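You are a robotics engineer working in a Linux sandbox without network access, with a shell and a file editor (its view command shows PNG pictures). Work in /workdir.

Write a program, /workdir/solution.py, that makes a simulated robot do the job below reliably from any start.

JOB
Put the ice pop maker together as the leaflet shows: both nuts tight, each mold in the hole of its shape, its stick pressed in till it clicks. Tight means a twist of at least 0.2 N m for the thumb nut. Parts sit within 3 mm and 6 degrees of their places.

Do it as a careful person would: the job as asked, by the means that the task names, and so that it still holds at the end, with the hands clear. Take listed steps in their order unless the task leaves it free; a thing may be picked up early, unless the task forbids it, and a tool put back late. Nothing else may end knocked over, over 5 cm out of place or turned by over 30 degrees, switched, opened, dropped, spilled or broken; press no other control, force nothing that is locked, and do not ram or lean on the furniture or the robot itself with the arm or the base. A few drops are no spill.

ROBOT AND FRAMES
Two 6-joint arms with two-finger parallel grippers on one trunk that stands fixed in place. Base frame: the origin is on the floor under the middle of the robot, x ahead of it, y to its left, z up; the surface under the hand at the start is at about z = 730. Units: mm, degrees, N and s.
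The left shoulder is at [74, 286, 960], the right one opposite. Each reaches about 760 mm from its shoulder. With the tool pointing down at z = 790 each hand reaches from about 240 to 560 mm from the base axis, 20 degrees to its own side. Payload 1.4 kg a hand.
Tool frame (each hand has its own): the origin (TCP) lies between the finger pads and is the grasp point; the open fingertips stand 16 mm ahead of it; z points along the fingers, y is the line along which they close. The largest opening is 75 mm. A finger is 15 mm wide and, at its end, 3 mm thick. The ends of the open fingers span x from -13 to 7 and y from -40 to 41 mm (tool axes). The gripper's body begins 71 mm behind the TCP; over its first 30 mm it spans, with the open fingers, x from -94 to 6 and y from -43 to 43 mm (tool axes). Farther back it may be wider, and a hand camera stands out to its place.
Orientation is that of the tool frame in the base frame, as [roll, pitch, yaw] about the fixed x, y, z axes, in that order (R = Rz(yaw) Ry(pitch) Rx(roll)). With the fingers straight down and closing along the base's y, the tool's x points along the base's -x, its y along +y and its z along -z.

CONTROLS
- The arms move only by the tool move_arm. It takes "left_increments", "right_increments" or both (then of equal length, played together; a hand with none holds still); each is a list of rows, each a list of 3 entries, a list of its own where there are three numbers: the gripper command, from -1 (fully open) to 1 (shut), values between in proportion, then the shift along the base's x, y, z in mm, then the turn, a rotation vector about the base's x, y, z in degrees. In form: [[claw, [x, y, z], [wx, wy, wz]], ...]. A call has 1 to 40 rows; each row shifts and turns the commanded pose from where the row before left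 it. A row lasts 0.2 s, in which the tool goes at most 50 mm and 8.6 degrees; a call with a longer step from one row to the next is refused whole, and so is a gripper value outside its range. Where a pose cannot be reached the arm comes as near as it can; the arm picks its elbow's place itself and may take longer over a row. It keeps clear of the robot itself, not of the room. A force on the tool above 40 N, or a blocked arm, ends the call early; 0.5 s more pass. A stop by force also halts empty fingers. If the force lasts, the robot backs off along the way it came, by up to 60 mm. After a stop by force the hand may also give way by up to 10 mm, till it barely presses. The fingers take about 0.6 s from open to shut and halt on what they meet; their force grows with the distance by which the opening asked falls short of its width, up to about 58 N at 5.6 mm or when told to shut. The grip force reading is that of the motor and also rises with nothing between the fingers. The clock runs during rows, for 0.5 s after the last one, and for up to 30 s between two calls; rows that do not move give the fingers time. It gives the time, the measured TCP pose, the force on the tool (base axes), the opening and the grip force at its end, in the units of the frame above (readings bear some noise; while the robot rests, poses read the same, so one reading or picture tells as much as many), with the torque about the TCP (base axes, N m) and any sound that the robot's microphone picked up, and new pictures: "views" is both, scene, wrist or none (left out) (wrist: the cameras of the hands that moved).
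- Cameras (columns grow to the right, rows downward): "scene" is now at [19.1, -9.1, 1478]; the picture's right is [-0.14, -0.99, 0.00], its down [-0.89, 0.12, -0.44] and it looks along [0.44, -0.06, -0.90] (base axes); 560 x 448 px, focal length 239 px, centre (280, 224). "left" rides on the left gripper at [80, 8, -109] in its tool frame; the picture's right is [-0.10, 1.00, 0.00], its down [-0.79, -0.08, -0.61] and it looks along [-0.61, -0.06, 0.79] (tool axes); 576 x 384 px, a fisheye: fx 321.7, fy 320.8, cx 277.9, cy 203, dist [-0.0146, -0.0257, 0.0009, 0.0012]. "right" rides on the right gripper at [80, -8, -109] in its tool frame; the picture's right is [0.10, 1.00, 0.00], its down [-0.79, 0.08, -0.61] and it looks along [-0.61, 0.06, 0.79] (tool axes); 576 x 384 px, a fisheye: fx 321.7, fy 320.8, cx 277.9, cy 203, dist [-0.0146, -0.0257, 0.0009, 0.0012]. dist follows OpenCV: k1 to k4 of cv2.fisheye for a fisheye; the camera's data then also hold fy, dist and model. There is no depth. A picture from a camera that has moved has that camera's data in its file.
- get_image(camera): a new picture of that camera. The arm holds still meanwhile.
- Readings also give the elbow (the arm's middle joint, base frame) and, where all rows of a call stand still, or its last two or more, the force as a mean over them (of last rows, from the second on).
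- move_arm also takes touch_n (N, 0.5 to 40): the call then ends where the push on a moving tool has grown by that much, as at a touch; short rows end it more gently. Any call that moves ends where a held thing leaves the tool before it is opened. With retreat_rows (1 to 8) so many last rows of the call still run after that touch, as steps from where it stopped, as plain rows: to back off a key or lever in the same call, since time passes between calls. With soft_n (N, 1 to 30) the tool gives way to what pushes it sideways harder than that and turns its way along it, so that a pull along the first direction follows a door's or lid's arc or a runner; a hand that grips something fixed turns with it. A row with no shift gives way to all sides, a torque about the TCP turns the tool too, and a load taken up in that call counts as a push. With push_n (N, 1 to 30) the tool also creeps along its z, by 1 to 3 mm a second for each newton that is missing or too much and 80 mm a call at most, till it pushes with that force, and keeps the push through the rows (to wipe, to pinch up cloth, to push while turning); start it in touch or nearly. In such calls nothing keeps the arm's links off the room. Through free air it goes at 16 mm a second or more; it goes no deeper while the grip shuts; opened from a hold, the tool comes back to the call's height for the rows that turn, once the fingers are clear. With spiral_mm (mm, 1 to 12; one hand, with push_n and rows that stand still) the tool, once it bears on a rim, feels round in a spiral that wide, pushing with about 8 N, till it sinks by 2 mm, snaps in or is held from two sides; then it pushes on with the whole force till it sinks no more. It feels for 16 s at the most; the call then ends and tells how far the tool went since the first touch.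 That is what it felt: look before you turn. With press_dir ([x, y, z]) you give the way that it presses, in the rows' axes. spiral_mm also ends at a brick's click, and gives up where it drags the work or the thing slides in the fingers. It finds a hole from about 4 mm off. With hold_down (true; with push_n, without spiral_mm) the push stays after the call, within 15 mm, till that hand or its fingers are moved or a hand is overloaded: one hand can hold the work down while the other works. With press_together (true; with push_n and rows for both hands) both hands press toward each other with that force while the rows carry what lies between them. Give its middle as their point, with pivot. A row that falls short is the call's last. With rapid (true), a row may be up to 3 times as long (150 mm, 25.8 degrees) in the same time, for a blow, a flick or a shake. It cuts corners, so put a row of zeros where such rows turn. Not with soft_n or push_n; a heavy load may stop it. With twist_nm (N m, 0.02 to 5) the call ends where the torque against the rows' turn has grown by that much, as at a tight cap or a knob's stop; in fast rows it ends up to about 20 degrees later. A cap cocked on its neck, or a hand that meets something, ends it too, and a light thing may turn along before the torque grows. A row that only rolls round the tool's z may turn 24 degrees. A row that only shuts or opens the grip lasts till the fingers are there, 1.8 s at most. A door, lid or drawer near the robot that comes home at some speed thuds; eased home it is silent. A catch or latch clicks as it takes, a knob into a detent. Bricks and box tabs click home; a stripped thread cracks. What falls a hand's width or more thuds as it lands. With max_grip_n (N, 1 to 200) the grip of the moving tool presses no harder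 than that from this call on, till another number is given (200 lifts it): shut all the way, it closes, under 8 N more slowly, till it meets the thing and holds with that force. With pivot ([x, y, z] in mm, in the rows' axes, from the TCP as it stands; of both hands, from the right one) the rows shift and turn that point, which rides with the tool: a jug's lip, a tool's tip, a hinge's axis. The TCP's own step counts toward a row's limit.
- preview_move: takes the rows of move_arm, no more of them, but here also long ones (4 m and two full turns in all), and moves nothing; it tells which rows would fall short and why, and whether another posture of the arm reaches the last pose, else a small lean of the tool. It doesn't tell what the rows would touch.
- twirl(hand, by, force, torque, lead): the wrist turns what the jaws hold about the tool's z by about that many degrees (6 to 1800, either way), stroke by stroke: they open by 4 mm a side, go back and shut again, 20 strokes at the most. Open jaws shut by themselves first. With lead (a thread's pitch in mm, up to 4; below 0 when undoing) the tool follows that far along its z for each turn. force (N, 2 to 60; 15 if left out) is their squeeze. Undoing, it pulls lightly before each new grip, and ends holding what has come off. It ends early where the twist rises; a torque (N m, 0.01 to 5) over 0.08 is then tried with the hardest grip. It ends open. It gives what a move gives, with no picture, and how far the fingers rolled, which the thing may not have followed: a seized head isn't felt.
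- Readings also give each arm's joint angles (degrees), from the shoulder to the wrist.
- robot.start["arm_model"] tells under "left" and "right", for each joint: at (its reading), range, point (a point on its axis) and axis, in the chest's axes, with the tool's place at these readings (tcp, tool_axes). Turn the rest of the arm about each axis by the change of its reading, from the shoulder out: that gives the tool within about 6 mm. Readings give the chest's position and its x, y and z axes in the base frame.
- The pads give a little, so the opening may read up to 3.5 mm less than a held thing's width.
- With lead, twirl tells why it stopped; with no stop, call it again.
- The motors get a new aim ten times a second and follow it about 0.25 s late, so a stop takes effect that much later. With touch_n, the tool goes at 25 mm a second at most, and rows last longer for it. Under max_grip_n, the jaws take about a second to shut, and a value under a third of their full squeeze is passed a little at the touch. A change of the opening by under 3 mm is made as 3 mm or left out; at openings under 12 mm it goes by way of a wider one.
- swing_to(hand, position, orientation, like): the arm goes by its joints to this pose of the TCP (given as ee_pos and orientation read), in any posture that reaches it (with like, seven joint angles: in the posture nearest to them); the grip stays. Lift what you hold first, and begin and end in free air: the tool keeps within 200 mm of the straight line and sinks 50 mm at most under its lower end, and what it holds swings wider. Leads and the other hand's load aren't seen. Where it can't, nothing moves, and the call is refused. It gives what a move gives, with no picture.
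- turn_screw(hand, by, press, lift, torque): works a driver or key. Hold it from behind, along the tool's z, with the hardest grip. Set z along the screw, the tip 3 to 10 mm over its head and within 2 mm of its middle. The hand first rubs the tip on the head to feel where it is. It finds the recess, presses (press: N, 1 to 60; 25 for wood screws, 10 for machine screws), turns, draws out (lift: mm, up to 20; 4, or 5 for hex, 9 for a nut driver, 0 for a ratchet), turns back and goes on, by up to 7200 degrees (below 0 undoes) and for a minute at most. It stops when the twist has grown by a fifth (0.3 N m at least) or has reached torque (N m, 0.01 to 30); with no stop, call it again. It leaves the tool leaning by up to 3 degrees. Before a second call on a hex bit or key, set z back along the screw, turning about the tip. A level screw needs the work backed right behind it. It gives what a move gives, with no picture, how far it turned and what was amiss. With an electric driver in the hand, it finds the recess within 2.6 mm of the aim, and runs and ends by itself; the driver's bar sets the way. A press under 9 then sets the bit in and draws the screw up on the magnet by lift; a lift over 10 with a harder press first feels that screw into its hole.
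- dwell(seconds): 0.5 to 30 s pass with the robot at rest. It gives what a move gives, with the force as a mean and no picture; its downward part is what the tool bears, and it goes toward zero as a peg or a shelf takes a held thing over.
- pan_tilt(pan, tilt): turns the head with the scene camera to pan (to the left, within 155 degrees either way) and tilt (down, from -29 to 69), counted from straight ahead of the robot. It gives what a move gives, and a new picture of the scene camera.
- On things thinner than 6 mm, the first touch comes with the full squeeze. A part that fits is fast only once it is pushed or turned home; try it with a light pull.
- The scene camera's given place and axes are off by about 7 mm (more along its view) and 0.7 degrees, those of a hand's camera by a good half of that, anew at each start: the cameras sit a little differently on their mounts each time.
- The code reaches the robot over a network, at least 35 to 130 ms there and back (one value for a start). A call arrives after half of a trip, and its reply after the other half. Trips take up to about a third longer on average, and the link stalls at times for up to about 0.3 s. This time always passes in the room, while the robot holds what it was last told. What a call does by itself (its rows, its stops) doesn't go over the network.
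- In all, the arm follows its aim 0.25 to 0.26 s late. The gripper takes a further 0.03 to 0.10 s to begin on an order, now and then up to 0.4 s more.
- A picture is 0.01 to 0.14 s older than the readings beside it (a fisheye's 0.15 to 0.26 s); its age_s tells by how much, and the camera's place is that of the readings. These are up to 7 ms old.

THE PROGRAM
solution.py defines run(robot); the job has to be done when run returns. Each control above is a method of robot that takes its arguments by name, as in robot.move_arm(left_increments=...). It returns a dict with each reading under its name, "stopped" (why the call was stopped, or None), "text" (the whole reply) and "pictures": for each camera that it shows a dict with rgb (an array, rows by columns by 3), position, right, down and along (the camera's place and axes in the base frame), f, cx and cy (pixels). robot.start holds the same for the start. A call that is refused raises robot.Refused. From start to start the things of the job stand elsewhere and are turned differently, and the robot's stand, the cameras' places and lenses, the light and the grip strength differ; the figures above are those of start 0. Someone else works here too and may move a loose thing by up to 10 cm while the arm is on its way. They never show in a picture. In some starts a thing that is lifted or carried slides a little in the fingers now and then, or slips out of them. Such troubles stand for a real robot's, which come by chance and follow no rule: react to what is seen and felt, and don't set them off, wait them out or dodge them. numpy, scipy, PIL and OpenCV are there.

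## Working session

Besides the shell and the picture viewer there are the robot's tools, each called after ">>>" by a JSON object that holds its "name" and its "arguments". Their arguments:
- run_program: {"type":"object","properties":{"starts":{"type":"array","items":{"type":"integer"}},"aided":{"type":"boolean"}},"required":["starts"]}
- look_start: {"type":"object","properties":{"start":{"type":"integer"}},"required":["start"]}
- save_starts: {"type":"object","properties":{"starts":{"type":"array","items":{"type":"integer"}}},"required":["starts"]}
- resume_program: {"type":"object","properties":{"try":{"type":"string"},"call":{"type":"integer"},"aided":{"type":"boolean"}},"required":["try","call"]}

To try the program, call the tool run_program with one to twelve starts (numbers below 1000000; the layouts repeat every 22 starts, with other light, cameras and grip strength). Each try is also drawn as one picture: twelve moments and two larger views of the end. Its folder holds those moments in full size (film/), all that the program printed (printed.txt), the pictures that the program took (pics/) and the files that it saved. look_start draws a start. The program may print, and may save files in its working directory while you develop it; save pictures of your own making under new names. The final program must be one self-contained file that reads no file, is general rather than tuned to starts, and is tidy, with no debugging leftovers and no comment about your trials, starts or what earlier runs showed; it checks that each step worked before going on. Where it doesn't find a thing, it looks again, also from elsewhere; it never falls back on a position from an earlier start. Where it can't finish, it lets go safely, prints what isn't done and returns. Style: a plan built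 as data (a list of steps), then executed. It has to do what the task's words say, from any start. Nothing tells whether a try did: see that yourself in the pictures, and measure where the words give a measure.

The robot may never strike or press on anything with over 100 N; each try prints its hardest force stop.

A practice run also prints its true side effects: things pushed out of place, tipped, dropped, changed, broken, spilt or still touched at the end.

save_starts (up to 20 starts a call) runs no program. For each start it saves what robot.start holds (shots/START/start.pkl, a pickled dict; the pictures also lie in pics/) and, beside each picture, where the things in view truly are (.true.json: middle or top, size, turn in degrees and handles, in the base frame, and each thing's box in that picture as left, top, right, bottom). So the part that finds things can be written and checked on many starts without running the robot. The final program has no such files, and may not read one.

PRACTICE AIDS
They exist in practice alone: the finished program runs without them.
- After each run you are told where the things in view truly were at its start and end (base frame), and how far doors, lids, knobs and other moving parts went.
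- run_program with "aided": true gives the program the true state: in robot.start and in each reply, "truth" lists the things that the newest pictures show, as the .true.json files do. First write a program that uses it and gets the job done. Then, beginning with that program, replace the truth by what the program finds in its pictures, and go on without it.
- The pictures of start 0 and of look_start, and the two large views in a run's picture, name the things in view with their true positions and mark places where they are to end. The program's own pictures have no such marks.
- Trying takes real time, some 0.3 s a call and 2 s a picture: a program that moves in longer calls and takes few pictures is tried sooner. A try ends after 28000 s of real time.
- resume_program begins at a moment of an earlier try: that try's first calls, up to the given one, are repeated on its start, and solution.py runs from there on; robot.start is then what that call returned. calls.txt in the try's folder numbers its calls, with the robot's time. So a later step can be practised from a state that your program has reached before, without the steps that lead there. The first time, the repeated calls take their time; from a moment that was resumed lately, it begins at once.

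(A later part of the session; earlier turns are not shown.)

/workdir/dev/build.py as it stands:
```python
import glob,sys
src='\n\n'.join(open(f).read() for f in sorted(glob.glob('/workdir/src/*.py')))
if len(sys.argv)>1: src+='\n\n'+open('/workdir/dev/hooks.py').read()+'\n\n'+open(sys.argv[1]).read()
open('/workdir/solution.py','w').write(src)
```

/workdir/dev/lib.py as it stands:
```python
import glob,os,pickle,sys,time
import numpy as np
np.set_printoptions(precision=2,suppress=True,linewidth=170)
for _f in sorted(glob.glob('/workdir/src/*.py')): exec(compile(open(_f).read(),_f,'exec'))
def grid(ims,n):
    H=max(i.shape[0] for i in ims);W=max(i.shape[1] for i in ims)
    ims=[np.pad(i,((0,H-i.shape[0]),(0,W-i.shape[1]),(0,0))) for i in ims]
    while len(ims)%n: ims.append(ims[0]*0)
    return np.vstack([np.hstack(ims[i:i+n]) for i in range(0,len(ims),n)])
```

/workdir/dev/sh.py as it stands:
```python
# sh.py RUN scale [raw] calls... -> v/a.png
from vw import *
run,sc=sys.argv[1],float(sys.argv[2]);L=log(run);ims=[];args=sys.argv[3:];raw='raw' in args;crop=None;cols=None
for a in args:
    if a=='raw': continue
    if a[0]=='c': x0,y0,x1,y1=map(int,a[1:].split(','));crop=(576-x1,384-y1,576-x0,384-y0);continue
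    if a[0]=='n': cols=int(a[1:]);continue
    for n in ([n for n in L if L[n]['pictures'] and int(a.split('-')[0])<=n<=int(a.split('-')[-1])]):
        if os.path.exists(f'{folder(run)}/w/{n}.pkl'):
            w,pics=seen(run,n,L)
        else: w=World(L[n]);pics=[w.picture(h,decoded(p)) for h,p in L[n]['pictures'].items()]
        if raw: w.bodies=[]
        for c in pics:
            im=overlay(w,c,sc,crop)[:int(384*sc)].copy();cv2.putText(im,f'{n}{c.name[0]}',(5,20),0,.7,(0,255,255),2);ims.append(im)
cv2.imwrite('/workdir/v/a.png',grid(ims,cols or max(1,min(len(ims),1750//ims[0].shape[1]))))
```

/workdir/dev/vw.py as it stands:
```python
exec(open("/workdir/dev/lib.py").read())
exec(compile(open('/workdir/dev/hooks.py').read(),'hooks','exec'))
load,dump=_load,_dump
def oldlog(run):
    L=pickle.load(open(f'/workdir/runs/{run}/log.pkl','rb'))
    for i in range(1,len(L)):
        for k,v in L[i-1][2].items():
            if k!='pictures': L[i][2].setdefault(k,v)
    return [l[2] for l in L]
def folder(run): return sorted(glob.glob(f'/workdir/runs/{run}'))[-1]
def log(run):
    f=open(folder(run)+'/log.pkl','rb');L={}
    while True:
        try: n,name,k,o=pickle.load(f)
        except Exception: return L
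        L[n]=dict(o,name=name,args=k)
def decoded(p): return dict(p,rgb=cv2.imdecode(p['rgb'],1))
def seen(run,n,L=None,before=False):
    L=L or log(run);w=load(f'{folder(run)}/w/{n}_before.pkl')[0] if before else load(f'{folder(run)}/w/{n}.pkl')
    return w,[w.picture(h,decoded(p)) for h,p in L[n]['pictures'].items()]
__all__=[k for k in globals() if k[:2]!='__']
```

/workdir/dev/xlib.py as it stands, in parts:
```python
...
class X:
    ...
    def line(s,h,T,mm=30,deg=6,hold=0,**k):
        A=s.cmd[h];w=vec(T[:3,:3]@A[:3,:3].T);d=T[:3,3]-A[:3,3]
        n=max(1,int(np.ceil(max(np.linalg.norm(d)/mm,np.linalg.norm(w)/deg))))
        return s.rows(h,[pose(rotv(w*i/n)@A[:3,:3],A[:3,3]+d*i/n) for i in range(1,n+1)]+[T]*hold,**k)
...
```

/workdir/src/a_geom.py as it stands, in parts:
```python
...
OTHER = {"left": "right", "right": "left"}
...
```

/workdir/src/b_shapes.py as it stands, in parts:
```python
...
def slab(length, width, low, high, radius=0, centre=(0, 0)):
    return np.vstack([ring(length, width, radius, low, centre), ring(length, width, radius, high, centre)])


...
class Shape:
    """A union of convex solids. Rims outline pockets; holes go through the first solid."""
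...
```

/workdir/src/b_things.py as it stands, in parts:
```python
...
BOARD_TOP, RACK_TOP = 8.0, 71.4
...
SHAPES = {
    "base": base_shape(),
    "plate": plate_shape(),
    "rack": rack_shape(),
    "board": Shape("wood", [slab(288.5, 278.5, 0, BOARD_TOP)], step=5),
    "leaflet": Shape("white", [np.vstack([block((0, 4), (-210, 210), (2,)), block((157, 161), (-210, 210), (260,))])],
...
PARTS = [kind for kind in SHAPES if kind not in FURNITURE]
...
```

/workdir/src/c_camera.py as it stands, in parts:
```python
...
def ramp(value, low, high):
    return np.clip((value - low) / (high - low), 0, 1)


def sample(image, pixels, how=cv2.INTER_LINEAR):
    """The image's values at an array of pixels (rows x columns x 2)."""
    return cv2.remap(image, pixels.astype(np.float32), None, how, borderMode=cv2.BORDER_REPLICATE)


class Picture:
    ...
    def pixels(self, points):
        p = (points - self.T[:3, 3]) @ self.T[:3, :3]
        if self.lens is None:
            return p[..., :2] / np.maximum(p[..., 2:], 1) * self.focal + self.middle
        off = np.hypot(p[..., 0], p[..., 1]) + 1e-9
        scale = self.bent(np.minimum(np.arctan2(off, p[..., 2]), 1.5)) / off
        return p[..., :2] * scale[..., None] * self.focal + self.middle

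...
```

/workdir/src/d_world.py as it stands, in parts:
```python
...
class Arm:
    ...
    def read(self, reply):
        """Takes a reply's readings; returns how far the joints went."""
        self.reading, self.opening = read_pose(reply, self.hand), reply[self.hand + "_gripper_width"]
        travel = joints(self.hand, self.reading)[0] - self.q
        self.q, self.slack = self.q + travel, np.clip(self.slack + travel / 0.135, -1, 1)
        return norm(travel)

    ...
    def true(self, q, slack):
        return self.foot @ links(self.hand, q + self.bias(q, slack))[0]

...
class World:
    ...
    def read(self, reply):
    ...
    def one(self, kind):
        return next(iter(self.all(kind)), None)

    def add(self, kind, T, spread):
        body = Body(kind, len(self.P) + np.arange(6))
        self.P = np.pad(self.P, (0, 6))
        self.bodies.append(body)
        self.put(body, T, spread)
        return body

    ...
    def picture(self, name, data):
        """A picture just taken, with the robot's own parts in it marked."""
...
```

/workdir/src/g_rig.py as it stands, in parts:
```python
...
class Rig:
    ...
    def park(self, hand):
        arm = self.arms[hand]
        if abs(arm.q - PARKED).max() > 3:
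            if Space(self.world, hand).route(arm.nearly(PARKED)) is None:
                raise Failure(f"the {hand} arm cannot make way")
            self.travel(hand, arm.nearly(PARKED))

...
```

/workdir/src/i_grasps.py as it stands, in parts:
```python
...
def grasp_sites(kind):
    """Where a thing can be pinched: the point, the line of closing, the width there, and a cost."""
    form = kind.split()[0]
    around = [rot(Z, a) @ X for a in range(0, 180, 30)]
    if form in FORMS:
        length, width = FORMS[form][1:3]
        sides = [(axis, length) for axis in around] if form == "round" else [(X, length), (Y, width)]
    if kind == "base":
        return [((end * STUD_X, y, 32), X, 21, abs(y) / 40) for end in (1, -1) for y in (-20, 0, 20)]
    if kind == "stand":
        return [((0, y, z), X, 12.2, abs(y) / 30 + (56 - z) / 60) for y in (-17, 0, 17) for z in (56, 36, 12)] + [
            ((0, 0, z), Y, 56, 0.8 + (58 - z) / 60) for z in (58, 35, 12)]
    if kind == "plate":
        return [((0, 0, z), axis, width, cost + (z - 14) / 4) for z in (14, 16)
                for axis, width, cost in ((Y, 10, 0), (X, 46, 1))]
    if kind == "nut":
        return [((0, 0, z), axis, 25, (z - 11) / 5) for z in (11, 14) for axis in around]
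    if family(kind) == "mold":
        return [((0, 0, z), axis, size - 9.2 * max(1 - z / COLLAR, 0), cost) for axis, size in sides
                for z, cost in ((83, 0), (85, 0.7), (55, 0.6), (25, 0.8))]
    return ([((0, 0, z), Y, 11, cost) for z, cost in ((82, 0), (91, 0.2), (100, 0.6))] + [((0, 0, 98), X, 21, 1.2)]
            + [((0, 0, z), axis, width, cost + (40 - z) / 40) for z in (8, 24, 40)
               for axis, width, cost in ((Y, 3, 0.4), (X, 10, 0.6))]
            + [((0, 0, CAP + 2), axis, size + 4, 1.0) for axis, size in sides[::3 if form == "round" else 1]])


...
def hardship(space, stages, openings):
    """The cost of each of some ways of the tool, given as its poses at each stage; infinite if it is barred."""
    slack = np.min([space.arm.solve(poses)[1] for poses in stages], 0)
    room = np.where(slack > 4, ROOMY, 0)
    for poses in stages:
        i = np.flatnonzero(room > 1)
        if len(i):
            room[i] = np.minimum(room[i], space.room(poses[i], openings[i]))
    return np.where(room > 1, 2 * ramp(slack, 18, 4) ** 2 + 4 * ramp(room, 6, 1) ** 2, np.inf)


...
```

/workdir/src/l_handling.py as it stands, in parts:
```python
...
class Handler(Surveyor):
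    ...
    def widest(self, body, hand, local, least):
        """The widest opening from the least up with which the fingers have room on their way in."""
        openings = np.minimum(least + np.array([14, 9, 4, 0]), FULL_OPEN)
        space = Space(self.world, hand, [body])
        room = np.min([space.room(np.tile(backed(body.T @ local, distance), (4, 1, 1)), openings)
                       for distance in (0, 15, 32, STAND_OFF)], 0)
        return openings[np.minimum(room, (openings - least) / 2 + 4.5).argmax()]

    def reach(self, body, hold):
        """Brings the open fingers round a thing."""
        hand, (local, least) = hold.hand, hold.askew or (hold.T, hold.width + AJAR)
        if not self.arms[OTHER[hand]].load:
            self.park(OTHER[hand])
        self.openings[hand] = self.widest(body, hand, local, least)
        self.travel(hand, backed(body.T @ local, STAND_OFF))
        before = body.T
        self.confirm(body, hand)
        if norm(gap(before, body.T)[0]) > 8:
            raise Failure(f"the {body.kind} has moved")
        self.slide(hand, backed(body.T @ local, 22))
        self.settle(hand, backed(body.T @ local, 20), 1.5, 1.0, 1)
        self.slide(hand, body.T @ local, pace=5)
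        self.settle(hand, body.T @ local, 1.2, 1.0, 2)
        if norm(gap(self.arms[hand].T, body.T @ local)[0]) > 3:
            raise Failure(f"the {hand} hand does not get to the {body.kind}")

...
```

>>> {"name": "resume_program", "arguments": {"try": "015_start9", "call": 216}}

```text
start 9: the program ran to its end; ended at 473 s after 2 calls; force stops 0; side effects: none; picture: runs/016_start9/film.png
truly, at the start (base frame, mm): freezer base middle [540.0, -65.0, 747.0], turned -90.0 degrees; end stand middle [490.0, -450.0, 782.0], turned -90.0 degrees; end stand middle [585.0, -450.0, 782.0], turned -90.0 degrees; mold plate middle [490.0, 310.0, 761.0], turned 0.0 degrees; round mold middle [400.0, 200.0, 782.0], turned 0.0 degrees; round mold middle [400.0, 138.0, 782.0], turned 0.0 degrees; square mold middle [490.0, 200.0, 782.0], turned 0.0 degrees; square mold middle [470.0, 126.0, 782.0], turned -178.0 degrees; flat mold middle [580.0, 200.0, 782.0], turned 0.0 degrees; flat mold middle [580.0, 138.0, 782.0], turned 0.0 degrees; thumb nut middle [334.0, -319.0, 744.0], turned -8.0 degrees; thumb nut middle [366.0, -272.0, 747.0], turned 84.0 degrees; round pop stick middle [490.0, -280.0, 800.0], turned -90.0 degrees; round pop stick middle [433.0, -393.0, 762.0], turned 34.0 degrees; square pop stick middle [565.0, -355.0, 800.0], turned -90.0 degrees; square pop stick middle [415.0, -280.0, 800.0], turned -90.0 degrees
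truly, at the end (base frame, mm): freezer base middle [446.0, -69.0, 747.0], turned -95.0 degrees; end stand middle [456.0, 49.0, 794.0], turned -95.0 degrees; mold plate middle [446.0, -69.0, 831.0], turned -95.0 degrees; round mold middle [401.0, 200.0, 782.0], turned 0.0 degrees; round mold middle [401.0, 138.0, 782.0], turned 0.0 degrees; square mold middle [491.0, 200.0, 782.0], turned 0.0 degrees; square mold middle [471.0, 126.0, 782.0], turned -178.0 degrees; flat mold middle [581.0, 200.0, 782.0], turned 0.0 degrees; flat mold middle [581.0, 138.0, 782.0], turned 0.0 degrees; thumb nut middle [436.0, -186.0, 834.0], turned 84.0 degrees; thumb nut middle [366.0, -272.0, 747.0], turned 84.0 degrees; round pop stick middle [490.0, -280.0, 800.0], turned -90.0 degrees; round pop stick middle [433.0, -393.0, 762.0], turned 34.0 degrees; square pop stick middle [565.0, -355.0, 800.0], turned -90.0 degrees; square pop stick middle [415.0, -280.0, 800.0], turned -90.0 degrees; flat pop stick middle [565.0, -280.0, 800.0], turned -90.0 degrees
last):
  File "solution.py", line 2026, in run
    try: f(robot)
         ~^^^^^^^
  File "solution.py", line 2055, in run
    insert(job,w.all(f+' mold')[0],hole_seat(w,f,at),(.4,.4,.3,.5,.5,1))
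    ~~~~~~^^^^^^^^^^^^^^^^^^^^^^^^^^^^^^^^^^^^^^^^^^^^^^^^^^^^^^^^^^^^^^
  File "solution.py", line 2038, in insert
    job.take(b,leg.hold);h=leg.hold.hand;a=job.arms[h];rep(job,h,'taken');print(brief(b),gap(invert(leg.hold.T),b.grip))
    ~~~~~~~~^^^^^^^^^^^^
  File "solution.py", line 1896, in take
    self.reach(body, hold)
    ~~~~~~~~~~^^^^^^^^^^^^
  File "solution.py", line 1865, in reach
    self.travel(hand, backed(body.T @ local, STAND_OFF))
    ~~~~~~~~~~~^^^^^^^^^^^^^^^^^^^^^^^^^^^^^^^^^^^^^^^^^
  File "solution.py", line 1322, in travel
    raise Failure(f"the {hand} arm was stopped on its way: {self.reply['stopped']}")
<run_path>.Failure: the right arm was stopped on its way: None
```

```bash
cd /workdir; cut -c1-260 runs/016_start9/out.txt | grep -v "^ *{'stopped': None}"
```

```text
round mold right seat 40.0 0.7534218908006745 [array([ 0.,  0., 25.])] [ 0.  0. 85.] [ 0.08  0.49 -0.87]
  [218] right hand out of reach, approached as far as the arm can row 8 (row 8: the arm would meet the other arm; short by 8.0 mm and 3.0 degrees)
last):
  File "solution.py", line 2026, in run
    try: f(robot)
         ~^^^^^^^
  File "solution.py", line 2055, in run
    insert(job,w.all(f+' mold')[0],hole_seat(w,f,at),(.4,.4,.3,.5,.5,1))
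    ~~~~~~^^^^^^^^^^^^^^^^^^^^^^^^^^^^^^^^^^^^^^^^^^^^^^^^^^^^^^^^^^^^^^
  File "solution.py", line 2038, in insert
    job.take(b,leg.hold);h=leg.hold.hand;a=job.arms[h];rep(job,h,'taken');print(brief(b),gap(invert(leg.hold.T),b.grip))
    ~~~~~~~~^^^^^^^^^^^^
  File "solution.py", line 1896, in take
    self.reach(body, hold)
    ~~~~~~~~~~^^^^^^^^^^^^
  File "solution.py", line 1865, in reach
    self.travel(hand, backed(body.T @ local, STAND_OFF))
    ~~~~~~~~~~~^^^^^^^^^^^^^^^^^^^^^^^^^^^^^^^^^^^^^^^^^
  File "solution.py", line 1322, in travel
    raise Failure(f"the {hand} arm was stopped on its way: {self.reply['stopped']}")
<run_path>.Failure: the right arm was stopped on its way: None
```

```bash
cd /workdir; ls runs | tail -3; python3 - <<'E'
p='src/l_handling.py';s=open(p).read()
s=s.replace('''        self.openings[hand] = self.widest(body, hand, local, least)
''','''        if not self.arms[OTHER[hand]].load:
            self.park(OTHER[hand])
        self.openings[hand] = self.widest(body, hand, local, least)
''');open(p,'w').write(s)
E
python3 dev/build.py dev/x6.py
```

```text
014_start9
015_start9
016_start9
```

>>> {"name": "resume_program", "arguments": {"try": "015_start9", "call": 216}}

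```text
start 9: the program ran to its end; ended at 488 s after 10 calls; force stops 0; side effects: pop mold round is still touched; picture: runs/017_start9/film.png
truly, at the start (base frame, mm): freezer base middle [540.0, -65.0, 747.0], turned -90.0 degrees; end stand middle [490.0, -450.0, 782.0], turned -90.0 degrees; end stand middle [585.0, -450.0, 782.0], turned -90.0 degrees; mold plate middle [490.0, 310.0, 761.0], turned 0.0 degrees; round mold middle [400.0, 200.0, 782.0], turned 0.0 degrees; round mold middle [400.0, 138.0, 782.0], turned 0.0 degrees; square mold middle [490.0, 200.0, 782.0], turned 0.0 degrees; square mold middle [470.0, 126.0, 782.0], turned -178.0 degrees; flat mold middle [580.0, 200.0, 782.0], turned 0.0 degrees; flat mold middle [580.0, 138.0, 782.0], turned 0.0 degrees; thumb nut middle [334.0, -319.0, 744.0], turned -8.0 degrees; thumb nut middle [366.0, -272.0, 747.0], turned 84.0 degrees; round pop stick middle [490.0, -280.0, 800.0], turned -90.0 degrees; round pop stick middle [433.0, -393.0, 762.0], turned 34.0 degrees; square pop stick middle [565.0, -355.0, 800.0], turned -90.0 degrees; square pop stick middle [415.0, -280.0, 800.0], turned -90.0 degrees
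truly, at the end (base frame, mm): freezer base middle [446.0, -69.0, 747.0], turned -95.0 degrees; end stand middle [456.0, 49.0, 794.0], turned -95.0 degrees; mold plate middle [446.0, -69.0, 831.0], turned -95.0 degrees; round mold middle [401.0, 200.0, 782.0], turned 0.0 degrees; round mold middle [400.0, 141.0, 784.0], turned -11.0 degrees; square mold middle [491.0, 200.0, 782.0], turned 0.0 degrees; square mold middle [471.0, 126.0, 782.0], turned -178.0 degrees; flat mold middle [581.0, 200.0, 782.0], turned 0.0 degrees; flat mold middle [581.0, 138.0, 782.0], turned 0.0 degrees; thumb nut middle [436.0, -186.0, 834.0], turned 84.0 degrees; round pop stick middle [490.0, -280.0, 800.0], turned -90.0 degrees; square pop stick middle [565.0, -355.0, 800.0], turned -90.0 degrees; square pop stick middle [415.0, -280.0, 800.0], turned -90.0 degrees; flat pop stick middle [565.0, -280.0, 800.0], turned -90.0 degrees; flat pop stick middle [490.0, -355.0, 800.0], turned -90.0 degrees; mold board middle [491.0, 245.0, 740.0], turned -90.0 degrees
Traceback (most recent call last):
  File "solution.py", line 2028, in run
    try: f(robot)
         ~^^^^^^^
  File "solution.py", line 2057, in run
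    insert(job,w.all(f+' mold')[0],hole_seat(w,f,at),(.4,.4,.3,.5,.5,1))
    ~~~~~~^^^^^^^^^^^^^^^^^^^^^^^^^^^^^^^^^^^^^^^^^^^^^^^^^^^^^^^^^^^^^^
  File "solution.py", line 2040, in insert
    job.take(b,leg.hold);h=leg.hold.hand;a=job.arms[h];rep(job,h,'taken');print(brief(b),gap(invert(leg.hold.T),b.grip))
    ~~~~~~~~^^^^^^^^^^^^
  File "solution.py", line 1899, in take
    self.shut(body, hold)
    ~~~~~~~~~^^^^^^^^^^^^
  File "solution.py", line 1883, in shut
    raise Failure(f"the {body.kind} is not between the fingers")
<run_path>.Failure: the round mold is not between the fingers
```

```bash
cd /workdir; cut -c1-260 $(ls -d runs/*_start9 | tail -1)/out.txt | grep -v "^ *{'stopped': None}"
```

```text
round mold right seat 40.0 0.7534218548284886 [array([ 0.,  0., 25.])] [ 0.  0. 85.] [ 0.08  0.49 -0.87]
Traceback (most recent call last):
  File "solution.py", line 2028, in run
    try: f(robot)
         ~^^^^^^^
  File "solution.py", line 2057, in run
    insert(job,w.all(f+' mold')[0],hole_seat(w,f,at),(.4,.4,.3,.5,.5,1))
    ~~~~~~^^^^^^^^^^^^^^^^^^^^^^^^^^^^^^^^^^^^^^^^^^^^^^^^^^^^^^^^^^^^^^
  File "solution.py", line 2040, in insert
    job.take(b,leg.hold);h=leg.hold.hand;a=job.arms[h];rep(job,h,'taken');print(brief(b),gap(invert(leg.hold.T),b.grip))
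    ~~~~~~~~^^^^^^^^^^^^
  File "solution.py", line 1899, in take
    self.shut(body, hold)
    ~~~~~~~~~^^^^^^^^^^^^
  File "solution.py", line 1883, in shut
    raise Failure(f"the {body.kind} is not between the fingers")
<run_path>.Failure: the round mold is not between the fingers
```

```bash
cd /workdir/dev; python3 - <<'E'
from vw import *
L=log('017_start9')
for n in L: print(n,L[n]['name'],L[n].get('right_gripper_width'),L[n].get('right_grip_force'),L[n].get('right_wrist_force'),L[n].get('right_ee_pos'),list(L[n]['pictures']))
E
ls ../runs/017_start9/film/; cd ..; python3 - <<'E'
import cv2,glob
f=sorted(glob.glob('/workdir/runs/017_start9/film/*'))
print([(x.split('/')[-1],cv2.imread(x).shape) for x in f if x.endswith('png')])
E
```

```text
216 start 45.1 0.2 [0.4, 0.8, -1.0] [434.9, -186.9, 890.7] []
217 move_arm 45.1 0.0 [0.7, 0.5, -1.1] [435.0, -186.9, 890.7] ['right']
218 move_arm 45.1 0.1 [-0.7, 0.6, 0.2] [435.2, -186.9, 891.0] []
219 move_arm 63.0 0.0 [-1.9, -2.1, 0.8] [394.0, 107.6, 883.6] []
220 move_arm 63.0 0.2 [-1.1, -2.5, 0.4] [393.9, 107.6, 883.7] ['right']
221 move_arm 63.0 0.1 [-0.6, -1.5, 1.0] [396.8, 127.3, 854.8] []
222 move_arm 63.0 0.1 [-2.2, -1.5, 0.3] [396.7, 129.6, 854.3] []
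223 move_arm 63.0 0.1 [-1.5, -1.4, -1.0] [397.7, 140.8, 837.4] []
224 move_arm 63.0 0.0 [-0.8, -1.0, -0.4] [398.6, 139.9, 836.2] []
225 move_arm 63.0 0.1 [1.5, 1.7, -0.6] [399.0, 138.5, 833.4] []
226 move_arm 45.5 21.0 [-2.0, -1.2, -0.7] [398.6, 136.8, 831.1] []
00_464s.png
01_464s.png
02_464s.png
03_464s.png
04_464s.png
05_464s.png
06_488s.png
07_488s.png
08_488s.png
09_488s.png
10_488s.png
11_488s.png
[('00_464s.png', (400, 640, 3)), ('01_464s.png', (400, 640, 3)), ('02_464s.png', (400, 640, 3)), ('03_464s.png', (400, 640, 3)), ('04_464s.png', (400, 640, 3)), ('05_464s.png', (400, 640, 3)), ('06_488s.png', (400, 640, 3)), ('07_488s.png', (400, 640, 3)), ('08_488s.png', (400, 640, 3)), ('09_488s.png', (400, 640, 3)), ('10_488s.png', (400, 640, 3)), ('11_488s.png', (400, 640, 3))]
```

View /workdir/runs/017_start9/film.png

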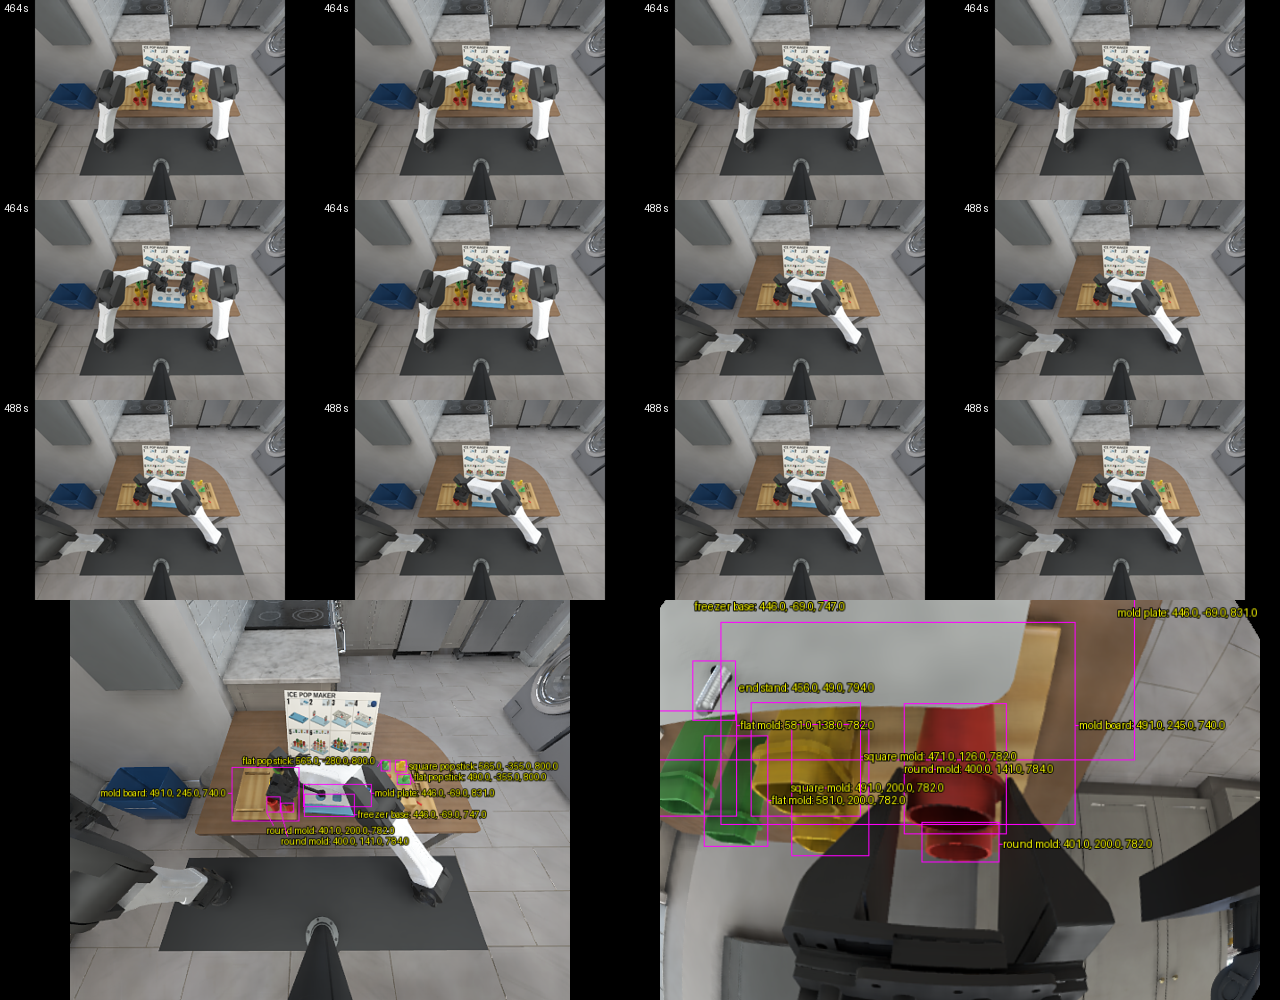

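```bash
cd /workdir/dev; python3 - <<'E'
from vw import *
import json
S={}
for s in range(22):
    for f in glob.glob(f'/workdir/shots/{s}/pics/*.true.json'):
        for o in json.load(open(f))['things']: S.setdefault(o['name'],set()).add(tuple(o['size']))
for k,v in S.items(): print(k,v)
for k in PARTS: print(k,(SHAPES[k].high-SHAPES[k].low))
E
python3 sh.py 011_start9 1.3 n2 88-96; python3 - <<'E'
import cv2
a=cv2.imread('/workdir/v/a.png');print(a.shape)
E
```

```text
freezer base {(280.0, 160.0, 35.0)}
end stand {(12.0, 56.0, 88.0)}
mold plate {(272.0, 154.0, 23.0)}
round mold {(46.0, 46.0, 89.0)}
square mold {(44.0, 44.0, 89.0)}
flat mold {(56.0, 34.0, 89.0)}
thumb nut {(27.0, 27.0, 19.0)}
round pop stick {(42.0, 42.0, 108.0)}
square pop stick {(40.0, 40.0, 108.0)}
flat pop stick {(52.0, 30.0, 108.0)}
stand [12.2 56.  88. ]
nut [25.  25.  18.5]
round mold [48. 48. 89.]
square mold [44. 44. 89.]
flat mold [56. 34. 89.]
round stick [ 44.   44.  107.7]
square stick [ 40.   40.  107.7]
flat stick [ 52.   30.  107.7]
(499, 1498, 3)
```

View /workdir/v/a.png

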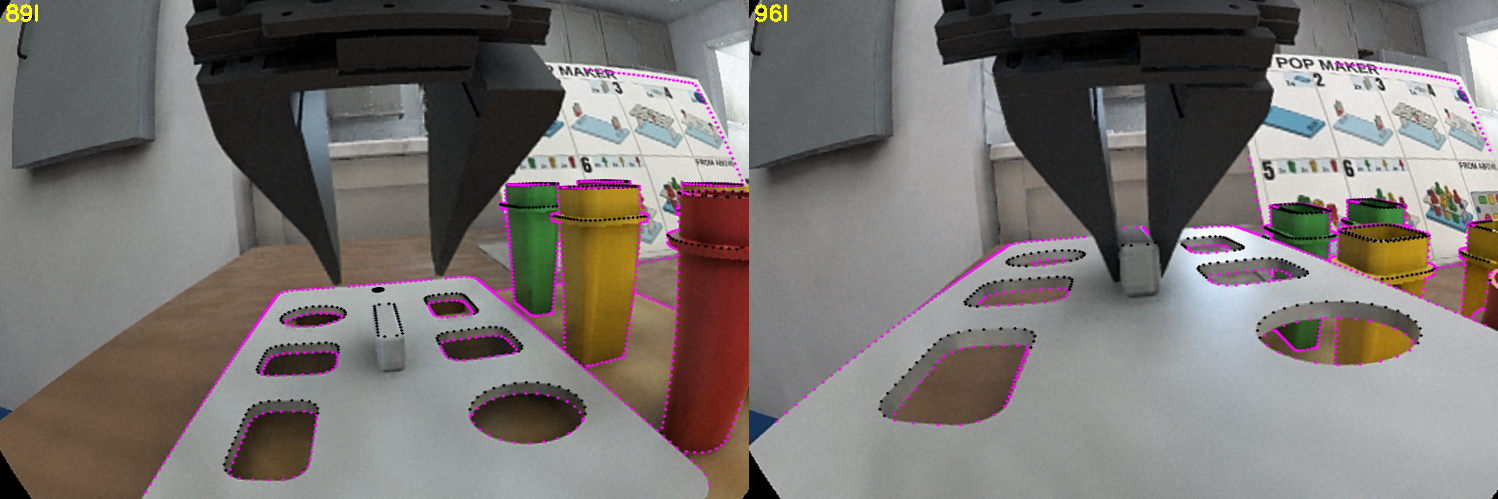

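```bash
cd /workdir/dev; python3 - <<'E'
from vw import *
L=log('013_start9');w=load(folder('013_start9')+'/w/job140.pkl').world
c=w.picture('scene',decoded(L[141]['pictures']['scene']))
B=w.one('board').T;print(B.round(2))
ims=[]
for z in (20,):
    g=np.mgrid[170:-170:-.5,170:-170:-.5];P=np.dstack([g[0],g[1],g[0]*0+z])
    im=sample(c.rgb,c.pixels(P@B[:3,:3].T+B[:3,3]),cv2.INTER_CUBIC)[...,::-1].clip(0,255).astype(np.uint8).copy()
    for k in range(-150,151,50):
        u=int((170-k)*2);cv2.line(im,(u,0),(u,12),(0,0,255));cv2.line(im,(0,u),(12,u),(0,0,255));cv2.putText(im,str(k),(u-10,26),0,.4,(0,0,255));cv2.putText(im,str(k),(14,u+4),0,.4,(0,0,255))
    ims.append(im)
f=cv2.imread(sorted(glob.glob('/workdir/runs/017_start9/film/*png'))[-1])[130:230,150:300]
ims.append(cv2.resize(f,(1020,680),interpolation=cv2.INTER_CUBIC))
cv2.imwrite('/workdir/v/a.png',np.hstack(ims))
E
```

```text
[[  1.    -0.    -0.   492.67]
 [  0.     1.    -0.   245.56]
 [  0.     0.     1.   729.78]
 [  0.     0.     0.     1.  ]]
```

View /workdir/v/a.png

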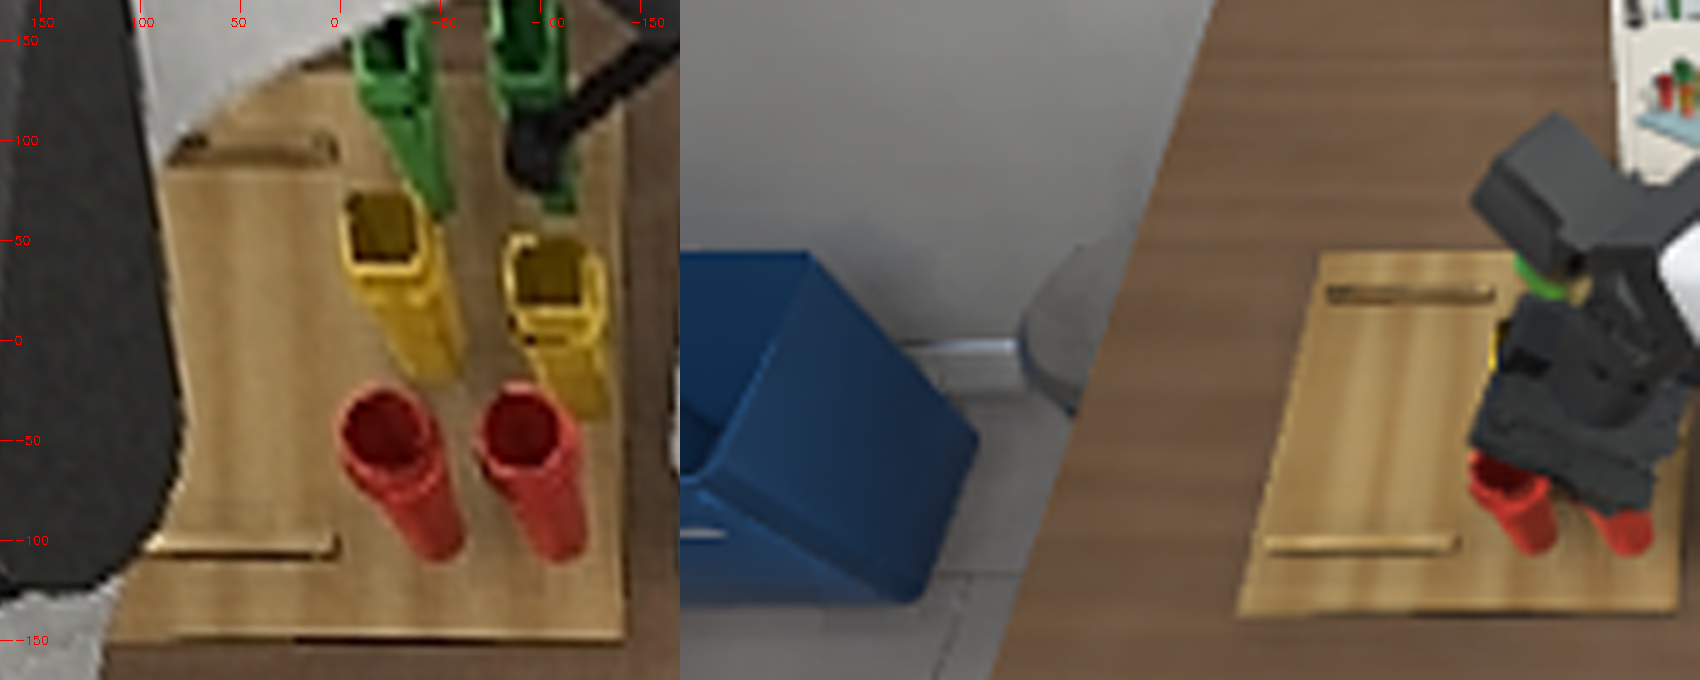

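```bash
cd /workdir; python3 - <<'E'
p='src/b_things.py';s=open(p).read()
s=s.replace('''    "board": Shape("wood", [slab(288.5, 278.5, 0, BOARD_TOP)], step=5),''','''    "board": Shape("wood", [slab(288.5, 278.5, 0, BOARD_TOP)] + [slab(10, 120, BOARD_TOP, 20, 0, (x, 65)) for x in (100, -100)],
                   step=5),''');open(p,'w').write(s)
p='src/i_grasps.py';s=open(p).read()
s=s.replace("((83, 0), (85, 0.7), (55, 0.6), (25, 0.8))","((87, 0), (55, 0.6), (25, 0.8))")
s=s.replace("2 * ramp(slack, 18, 4) ** 2 +","2 * ramp(slack, 18, 4) ** 2 + 0.3 * ramp(slack, 45, 10) +");open(p,'w').write(s)
E
python3 dev/build.py dev/x6.py
```

```text
(no output)
```

>>> {"name": "resume_program", "arguments": {"try": "015_start9", "call": 216}}

```text
start 9: the program ran to its end; ended at 636 s after 98 calls; force stops 0; side effects: none; picture: runs/018_start9/film.png
truly, at the start (base frame, mm): freezer base middle [540.0, -65.0, 747.0], turned -90.0 degrees; end stand middle [490.0, -450.0, 782.0], turned -90.0 degrees; end stand middle [585.0, -450.0, 782.0], turned -90.0 degrees; mold plate middle [490.0, 310.0, 761.0], turned 0.0 degrees; round mold middle [400.0, 200.0, 782.0], turned 0.0 degrees; round mold middle [400.0, 138.0, 782.0], turned 0.0 degrees; square mold middle [490.0, 200.0, 782.0], turned 0.0 degrees; square mold middle [470.0, 126.0, 782.0], turned -178.0 degrees; flat mold middle [580.0, 200.0, 782.0], turned 0.0 degrees; flat mold middle [580.0, 138.0, 782.0], turned 0.0 degrees; thumb nut middle [334.0, -319.0, 744.0], turned -8.0 degrees; thumb nut middle [366.0, -272.0, 747.0], turned 84.0 degrees; round pop stick middle [490.0, -280.0, 800.0], turned -90.0 degrees; round pop stick middle [433.0, -393.0, 762.0], turned 34.0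 degrees; square pop stick middle [565.0, -355.0, 800.0], turned -90.0 degrees; square pop stick middle [415.0, -280.0, 800.0], turned -90.0 degrees
truly, at the end (base frame, mm): freezer base middle [446.0, -69.0, 747.0], turned -95.0 degrees; end stand middle [456.0, 49.0, 794.0], turned -95.0 degrees; mold plate middle [446.0, -69.0, 831.0], turned -95.0 degrees; round mold middle [401.0, 200.0, 782.0], turned 0.0 degrees; round mold middle [483.0, -139.0, 797.0], turned -56.0 degrees; square mold middle [490.0, -73.0, 797.0], turned -5.0 degrees; square mold middle [471.0, 126.0, 782.0], turned -178.0 degrees; flat mold middle [495.0, -7.0, 797.0], turned -95.0 degrees; flat mold middle [581.0, 138.0, 782.0], turned 0.0 degrees; thumb nut middle [437.0, -186.0, 834.0], turned 85.0 degrees; thumb nut middle [366.0, -272.0, 747.0], turned 84.0 degrees; round pop stick middle [490.0, -280.0, 800.0], turned -90.0 degrees; square pop stick middle [565.0, -355.0, 800.0], turned -90.0 degrees; square pop stick middle [490.0, -73.0, 835.0], turned -95.0 degrees; flat pop stick middle [565.0, -280.0, 800.0], turned -90.0 degrees; flat pop stick middle [490.0, -355.0, 800.0], turned -90.0 degrees
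round mold [ 486.7 -137.3  797.9] z[0. 0. 1.] x[-0.42  0.91 -0.  ] sup 0.75/114 [ 66.06  43.21 -67.2 ]
square mold [492.5 -72.  797.4] z[ 0.01 -0.    1.  ] x[ 1.   -0.08 -0.01] sup 0.61/100 [  0.39  43.26 -67.61]
flat mold [497.9  -6.2 797.8] z[-0. -0.  1.] x[0.09 1.   0.  ] sup 0.78/127 [-65.67  43.27 -67.23]
```

```bash
cd /workdir; cut -c1-260 $(ls -d runs/*_start9 | tail -1)/out.txt | grep -v "^ *{'stopped': None}"
```

```text
round mold right seat 40.0 0.10941227951361207 [array([ 0.,  0., 25.])] [ 0.  0. 87.] [ 0.32  0.38 -0.87]
[228] taken right T [400.02 132.8  850.12] lag [2.47 1.14 6.57] [ 0.54 -0.33 -0.35] F [-0.4, -0.1, -0.6] [0.0, 0.02, 0.0] w 38.8 21.2
round mold [401.8 135.1 800.8] z[0.01 0.02 1.  ] x[-0.99  0.17  0.  ] sup 0.58/118 (array([ 2.01, -0.17, -1.72]), array([ 0.44,  0.67, -0.12]))
== [230] t=494.7 cpu=3 hover round mold
lined err [-0.49 -0.36 74.57] [ 0.01 -0.02  0.2 ] off 0.67 [231]  right T [ 481.3  -137.57  922.13] lag [ 2.2  -1.55 -2.61] [-0.21  0.1  -0.66] F [0.0, 0.3, 0.2] [0.0, 0.02, 0.0] w 38.8 20.3
lined err [-0.19 -0.63 11.8 ] [ 0.04  0.24 -0.01] off 0.66 [234]  right T [ 481.88 -137.75  859.63] lag [ 1.11 -0.17 -0.5 ] [-0.19 -0.41 -0.72] F [0.6, -0.5, 0.3] [-0.01, 0.04, -0.01] w 38.8 21.3
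down err [ 1.23  0.21 -0.21] [-0.16 -0.06 -0.31] off 1.35 [235]  right T [ 482.81 -136.55  847.59] lag [ 0.31 -1.47 -5.3 ] [-0.   -0.12 -0.41] F [-3.2, -0.9, 1.0] [0.07, 0.01, 0.05] w 38.8 20.7
round mold [ 486.7 -137.3  797.9] z[0. 0. 1.] x[-0.42  0.91 -0.  ] sup 0.75/114 [ 66.06  43.21 -67.2 ]
== [238] t=507.4 cpu=3 done round mold
square mold left seat 36.0 0.23543494232872114 [array([ 0.,  0., 25.])] [ 0.  0. 87.] [ 0.7   0.   -0.71]
[247] taken left T [484.68 201.78 849.95] lag [ 4.58 -0.86  6.19] [-0.15 -1.01 -0.11] F [-0.5, -0.7, -0.8] [0.03, -0.04, 0.01] w 35.3 21.2
square mold [489.3 201.8 801.6] z[0.02 0.   1.  ] x[ 1.    0.   -0.02] sup 0.56/109 (array([ 1.23, -0.15, -1.1 ]), array([ 0.06,  0.22, -0.14]))
== [249] t=531.3 cpu=4 hover square mold
lined err [-0.76 -1.02 73.89] [ 0.07  0.15 -0.03] off 1.28 [252]  left T [485.02 -72.31 920.05] lag [2.36 0.58 1.01] [ 0.08 -0.32  0.2 ] F [0.2, 0.0, -1.0] [-0.02, 0.01, -0.02] w 35.3 20.8
lined err [ 0.4   0.34 10.83] [0.16 0.05 0.13] off 0.56 [257]  left T [485.81 -71.11 856.98] lag [-0.08 -1.11 -1.12] [ 0.33 -0.22 -0.58] F [3.2, -2.4, -1.0] [0.07, 0.04, 0.0] w 35.3 21.1
down err [ 0.97 -0.71 -0.32] [ 0.08 -0.04 -0.02] off 1.21 [258]  left T [486.25 -72.01 845.81] lag [-0.58 -0.11 -5.75] [ 0.42 -0.13 -0.41] F [-0.4, -0.4, 1.2] [0.02, 0.07, -0.03] w 35.3 20.5
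square mold [492.5 -72.  797.4] z[ 0.01 -0.    1.  ] x[ 1.   -0.08 -0.01] sup 0.61/100 [  0.39  43.26 -67.61]
== [261] t=547.3 cpu=5 done square mold
flat mold left seat 26.0 0.11680368649641104 [array([ 0.,  0., 25.])] [ 0.  0. 87.] [ 0.71 -0.   -0.71]
[270] taken left T [574.5  201.88 847.64] lag [ 3.11 -1.2   7.39] [ 0.15 -0.74 -0.35] F [0.5, 0.2, -1.4] [0.04, 0.0, 0.03] w 25.2 21.2
flat mold [579.6 201.8 798.7] z[0.01 0.01 1.  ] x[-1.   -0.    0.01] sup 0.70/130 (array([ 1.4 , -0.34, -0.38]), array([ 0.27,  0.03, -0.12]))
== [272] t=567.6 cpu=6 hover flat mold
lined err [ 0.62  0.88 76.7 ] [ 0.31  0.21 -0.09] off 1.11 [273]  left T [498.56   0.46 923.47] lag [-1.2  -2.22 -2.76] [-0.73 -0.17 -0.42] F [-0.9, -0.3, 0.8] [0.0, 0.02, 0.01] w 25.2 21.2
lined err [-0.2  -0.4  11.28] [-0.2  -0.16  0.02] off 0.45 [276]  left T [497.08  -0.07 858.  ] lag [-0.68 -2.24 -1.41] [-0.36  0.22 -0.38] F [-0.8, -0.1, 0.4] [0.03, 0.01, 0.03] w 25.2 20.7
down err [ 0.21 -0.96 -0.39] [-0.32 -0.23  0.04] off 0.99 [277]  left T [497.37  -0.44 846.32] lag [-1.18 -2.14 -6.  ] [-0.26  0.27 -0.45] F [-1.9, 1.1, 1.6] [0.06, 0.02, 0.05] w 25.2 21.4
flat mold [497.9  -6.2 797.8] z[-0. -0.  1.] x[0.09 1.   0.  ] sup 0.78/127 [-65.67  43.27 -67.23]
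== [280] t=580.7 cpu=7 done flat mold
square stick right seat 11.0 0.414343709500758 [array([ 0.,  0., 70.])] [ 0.  0. 82.] [ 0.    0.5  -0.87]
[291] taken right T [ 414.95 -284.35  899.79] lag [ 2.13 -0.67  4.86] [-0.07 -0.31 -0.23] F [-0.3, 0.4, -1.0] [0.01, -0.04, 0.01] w 11.2 54.8
square stick [ 414.5 -279.1  866.1] z[ 0.01 -0.01  1.  ] x[-0.01  1.    0.01] sup 0.86/87 (array([-1.5 ,  0.48, -1.23]), array([-0.43, -0.7 , -0.21]))
== [293] t=608.3 cpu=8 hover square stick
lined err [ 0.27  1.29 63.47] [0.06 0.22 0.1 ] off 1.32 [295]  right T [492.05 -75.66 930.72] lag [-0.62  0.59 -1.9 ] [ 0.32  0.46 -0.18] F [-0.7, -1.2, 0.2] [0.01, -0.01, 0.01] w 11.2 54.9
lined err [-0.09  0.65 11.98] [0.03 0.17 0.06] off 0.66 [299]  right T [491.6  -76.2  879.24] lag [ 1.68  0.08 -2.5 ] [ 0.13 -0.08 -0.37] F [-1.5, -1.1, 0.4] [-0.01, 0.02, -0.02] w 11.2 54.7
down err [2.   1.62 0.79] [ 0.22 -0.17 -0.07] off 2.58 [300]  right T [493.16 -75.52 868.03] lag [ 0.18 -0.62 -8.28] [-0.05  0.27 -0.26] F [1.2, 0.0, 3.7] [0.01, 0.08, 0.0] w 11.2 55.3
== [300] t=618.0 cpu=9 done square stick
press err [5.19 2.56 0.07] [ 0.61 -0.69 -0.19] off 5.80 [301]  right T [495.54 -75.16 867.26] lag [ -2.22  -0.92 -12.58] [-0.43  0.8  -0.14] F [1.8, -0.8, 4.5] [-0.06, 0.08, 0.0] w 11.2 55.8
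press err [ 6.48  3.01 -0.34] [ 0.7  -0.95 -0.25] off 7.16 [302]  right T [496.44 -74.86 866.84] lag [ -3.12  -1.22 -17.18] [-0.52  1.06 -0.08] F [-0.6, 0.0, 4.8] [-0.05, 0.16, 0.01] w 11.2 55.0
press err [ 7.22  3.65 -0.44] [ 0.89 -1.21 -0.32] off 8.11 [303]  right T [496.77 -74.51 866.71] lag [ -3.42  -1.62 -22.08] [-0.71  1.32 -0.02] F [-0.2, -0.3, 8.7] [-0.08, 0.19, 0.03] w 11.2 54.8
press err [ 8.75  5.1  -0.51] [ 1.58 -1.64 -0.39] off 10.15 [304]  right T [497.63 -74.1  866.53] lag [ -4.32  -1.92 -26.98] [-1.39  1.76  0.05] F [2.4, -0.9, 8.9] [-0.1, 0.23, 0.0] w 11.2 55.1
press err [ 8.97  5.26 -1.01] [ 1.68 -1.64 -0.5 ] off 10.43 [305]  right T [497.84 -74.09 866.03] lag [ -4.52  -1.92 -31.48] [-1.49  1.77  0.15] F [-0.1, -1.6, 11.3] [-0.14, 0.26, 0.04] w 11.2 55.2
press err [ 9.01  5.41 -1.4 ] [ 1.78 -1.65 -0.7 ] off 10.56 [306]  right T [497.84 -74.08 865.62] lag [ -4.52  -1.92 -36.08] [-1.59  1.78  0.35] F [-0.2, -2.3, 12.3] [-0.14, 0.34, 0.03] w 11.2 54.7
press err [ 9.13  5.57 -1.49] [ 1.88 -1.66 -0.81] off 10.75 [307]  right T [497.94 -74.07 865.51] lag [ -4.62  -1.92 -40.98] [-1.69  1.78  0.45] F [0.0, -2.9, 13.8] [-0.2, 0.34, 0.02] w 11.2 54.7
press err [ 9.22  5.98 -1.84] [ 2.39 -1.51 -0.92] off 11.04 [308]  right T [498.24 -74.43 865.1 ] lag [ -4.92  -1.52 -45.58] [-2.19  1.63  0.55] F [-0.6, -2.1, 16.4] [-0.23, 0.44, 0.03] w 11.2 55.0
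press err [ 9.68  6.13 -2.44] [ 2.48 -1.6  -1.08] off 11.53 [309]  right T [498.54 -74.42 864.48] lag [ -5.22  -1.52 -49.98] [-2.29  1.72  0.71] F [-1.5, -3.9, 18.8] [-0.26, 0.48, 0.12] w 11.2 55.1
press err [10.07  6.49 -2.51] [ 2.78 -1.78 -1.2 ] off 12.06 [310]  right T [498.65 -74.5  864.36] lag [ -5.32  -1.42 -54.88] [-2.58  1.9   0.82] F [-3.3, -4.5, 19.7] [-0.26, 0.49, 0.09] w 11.2 55.1
```

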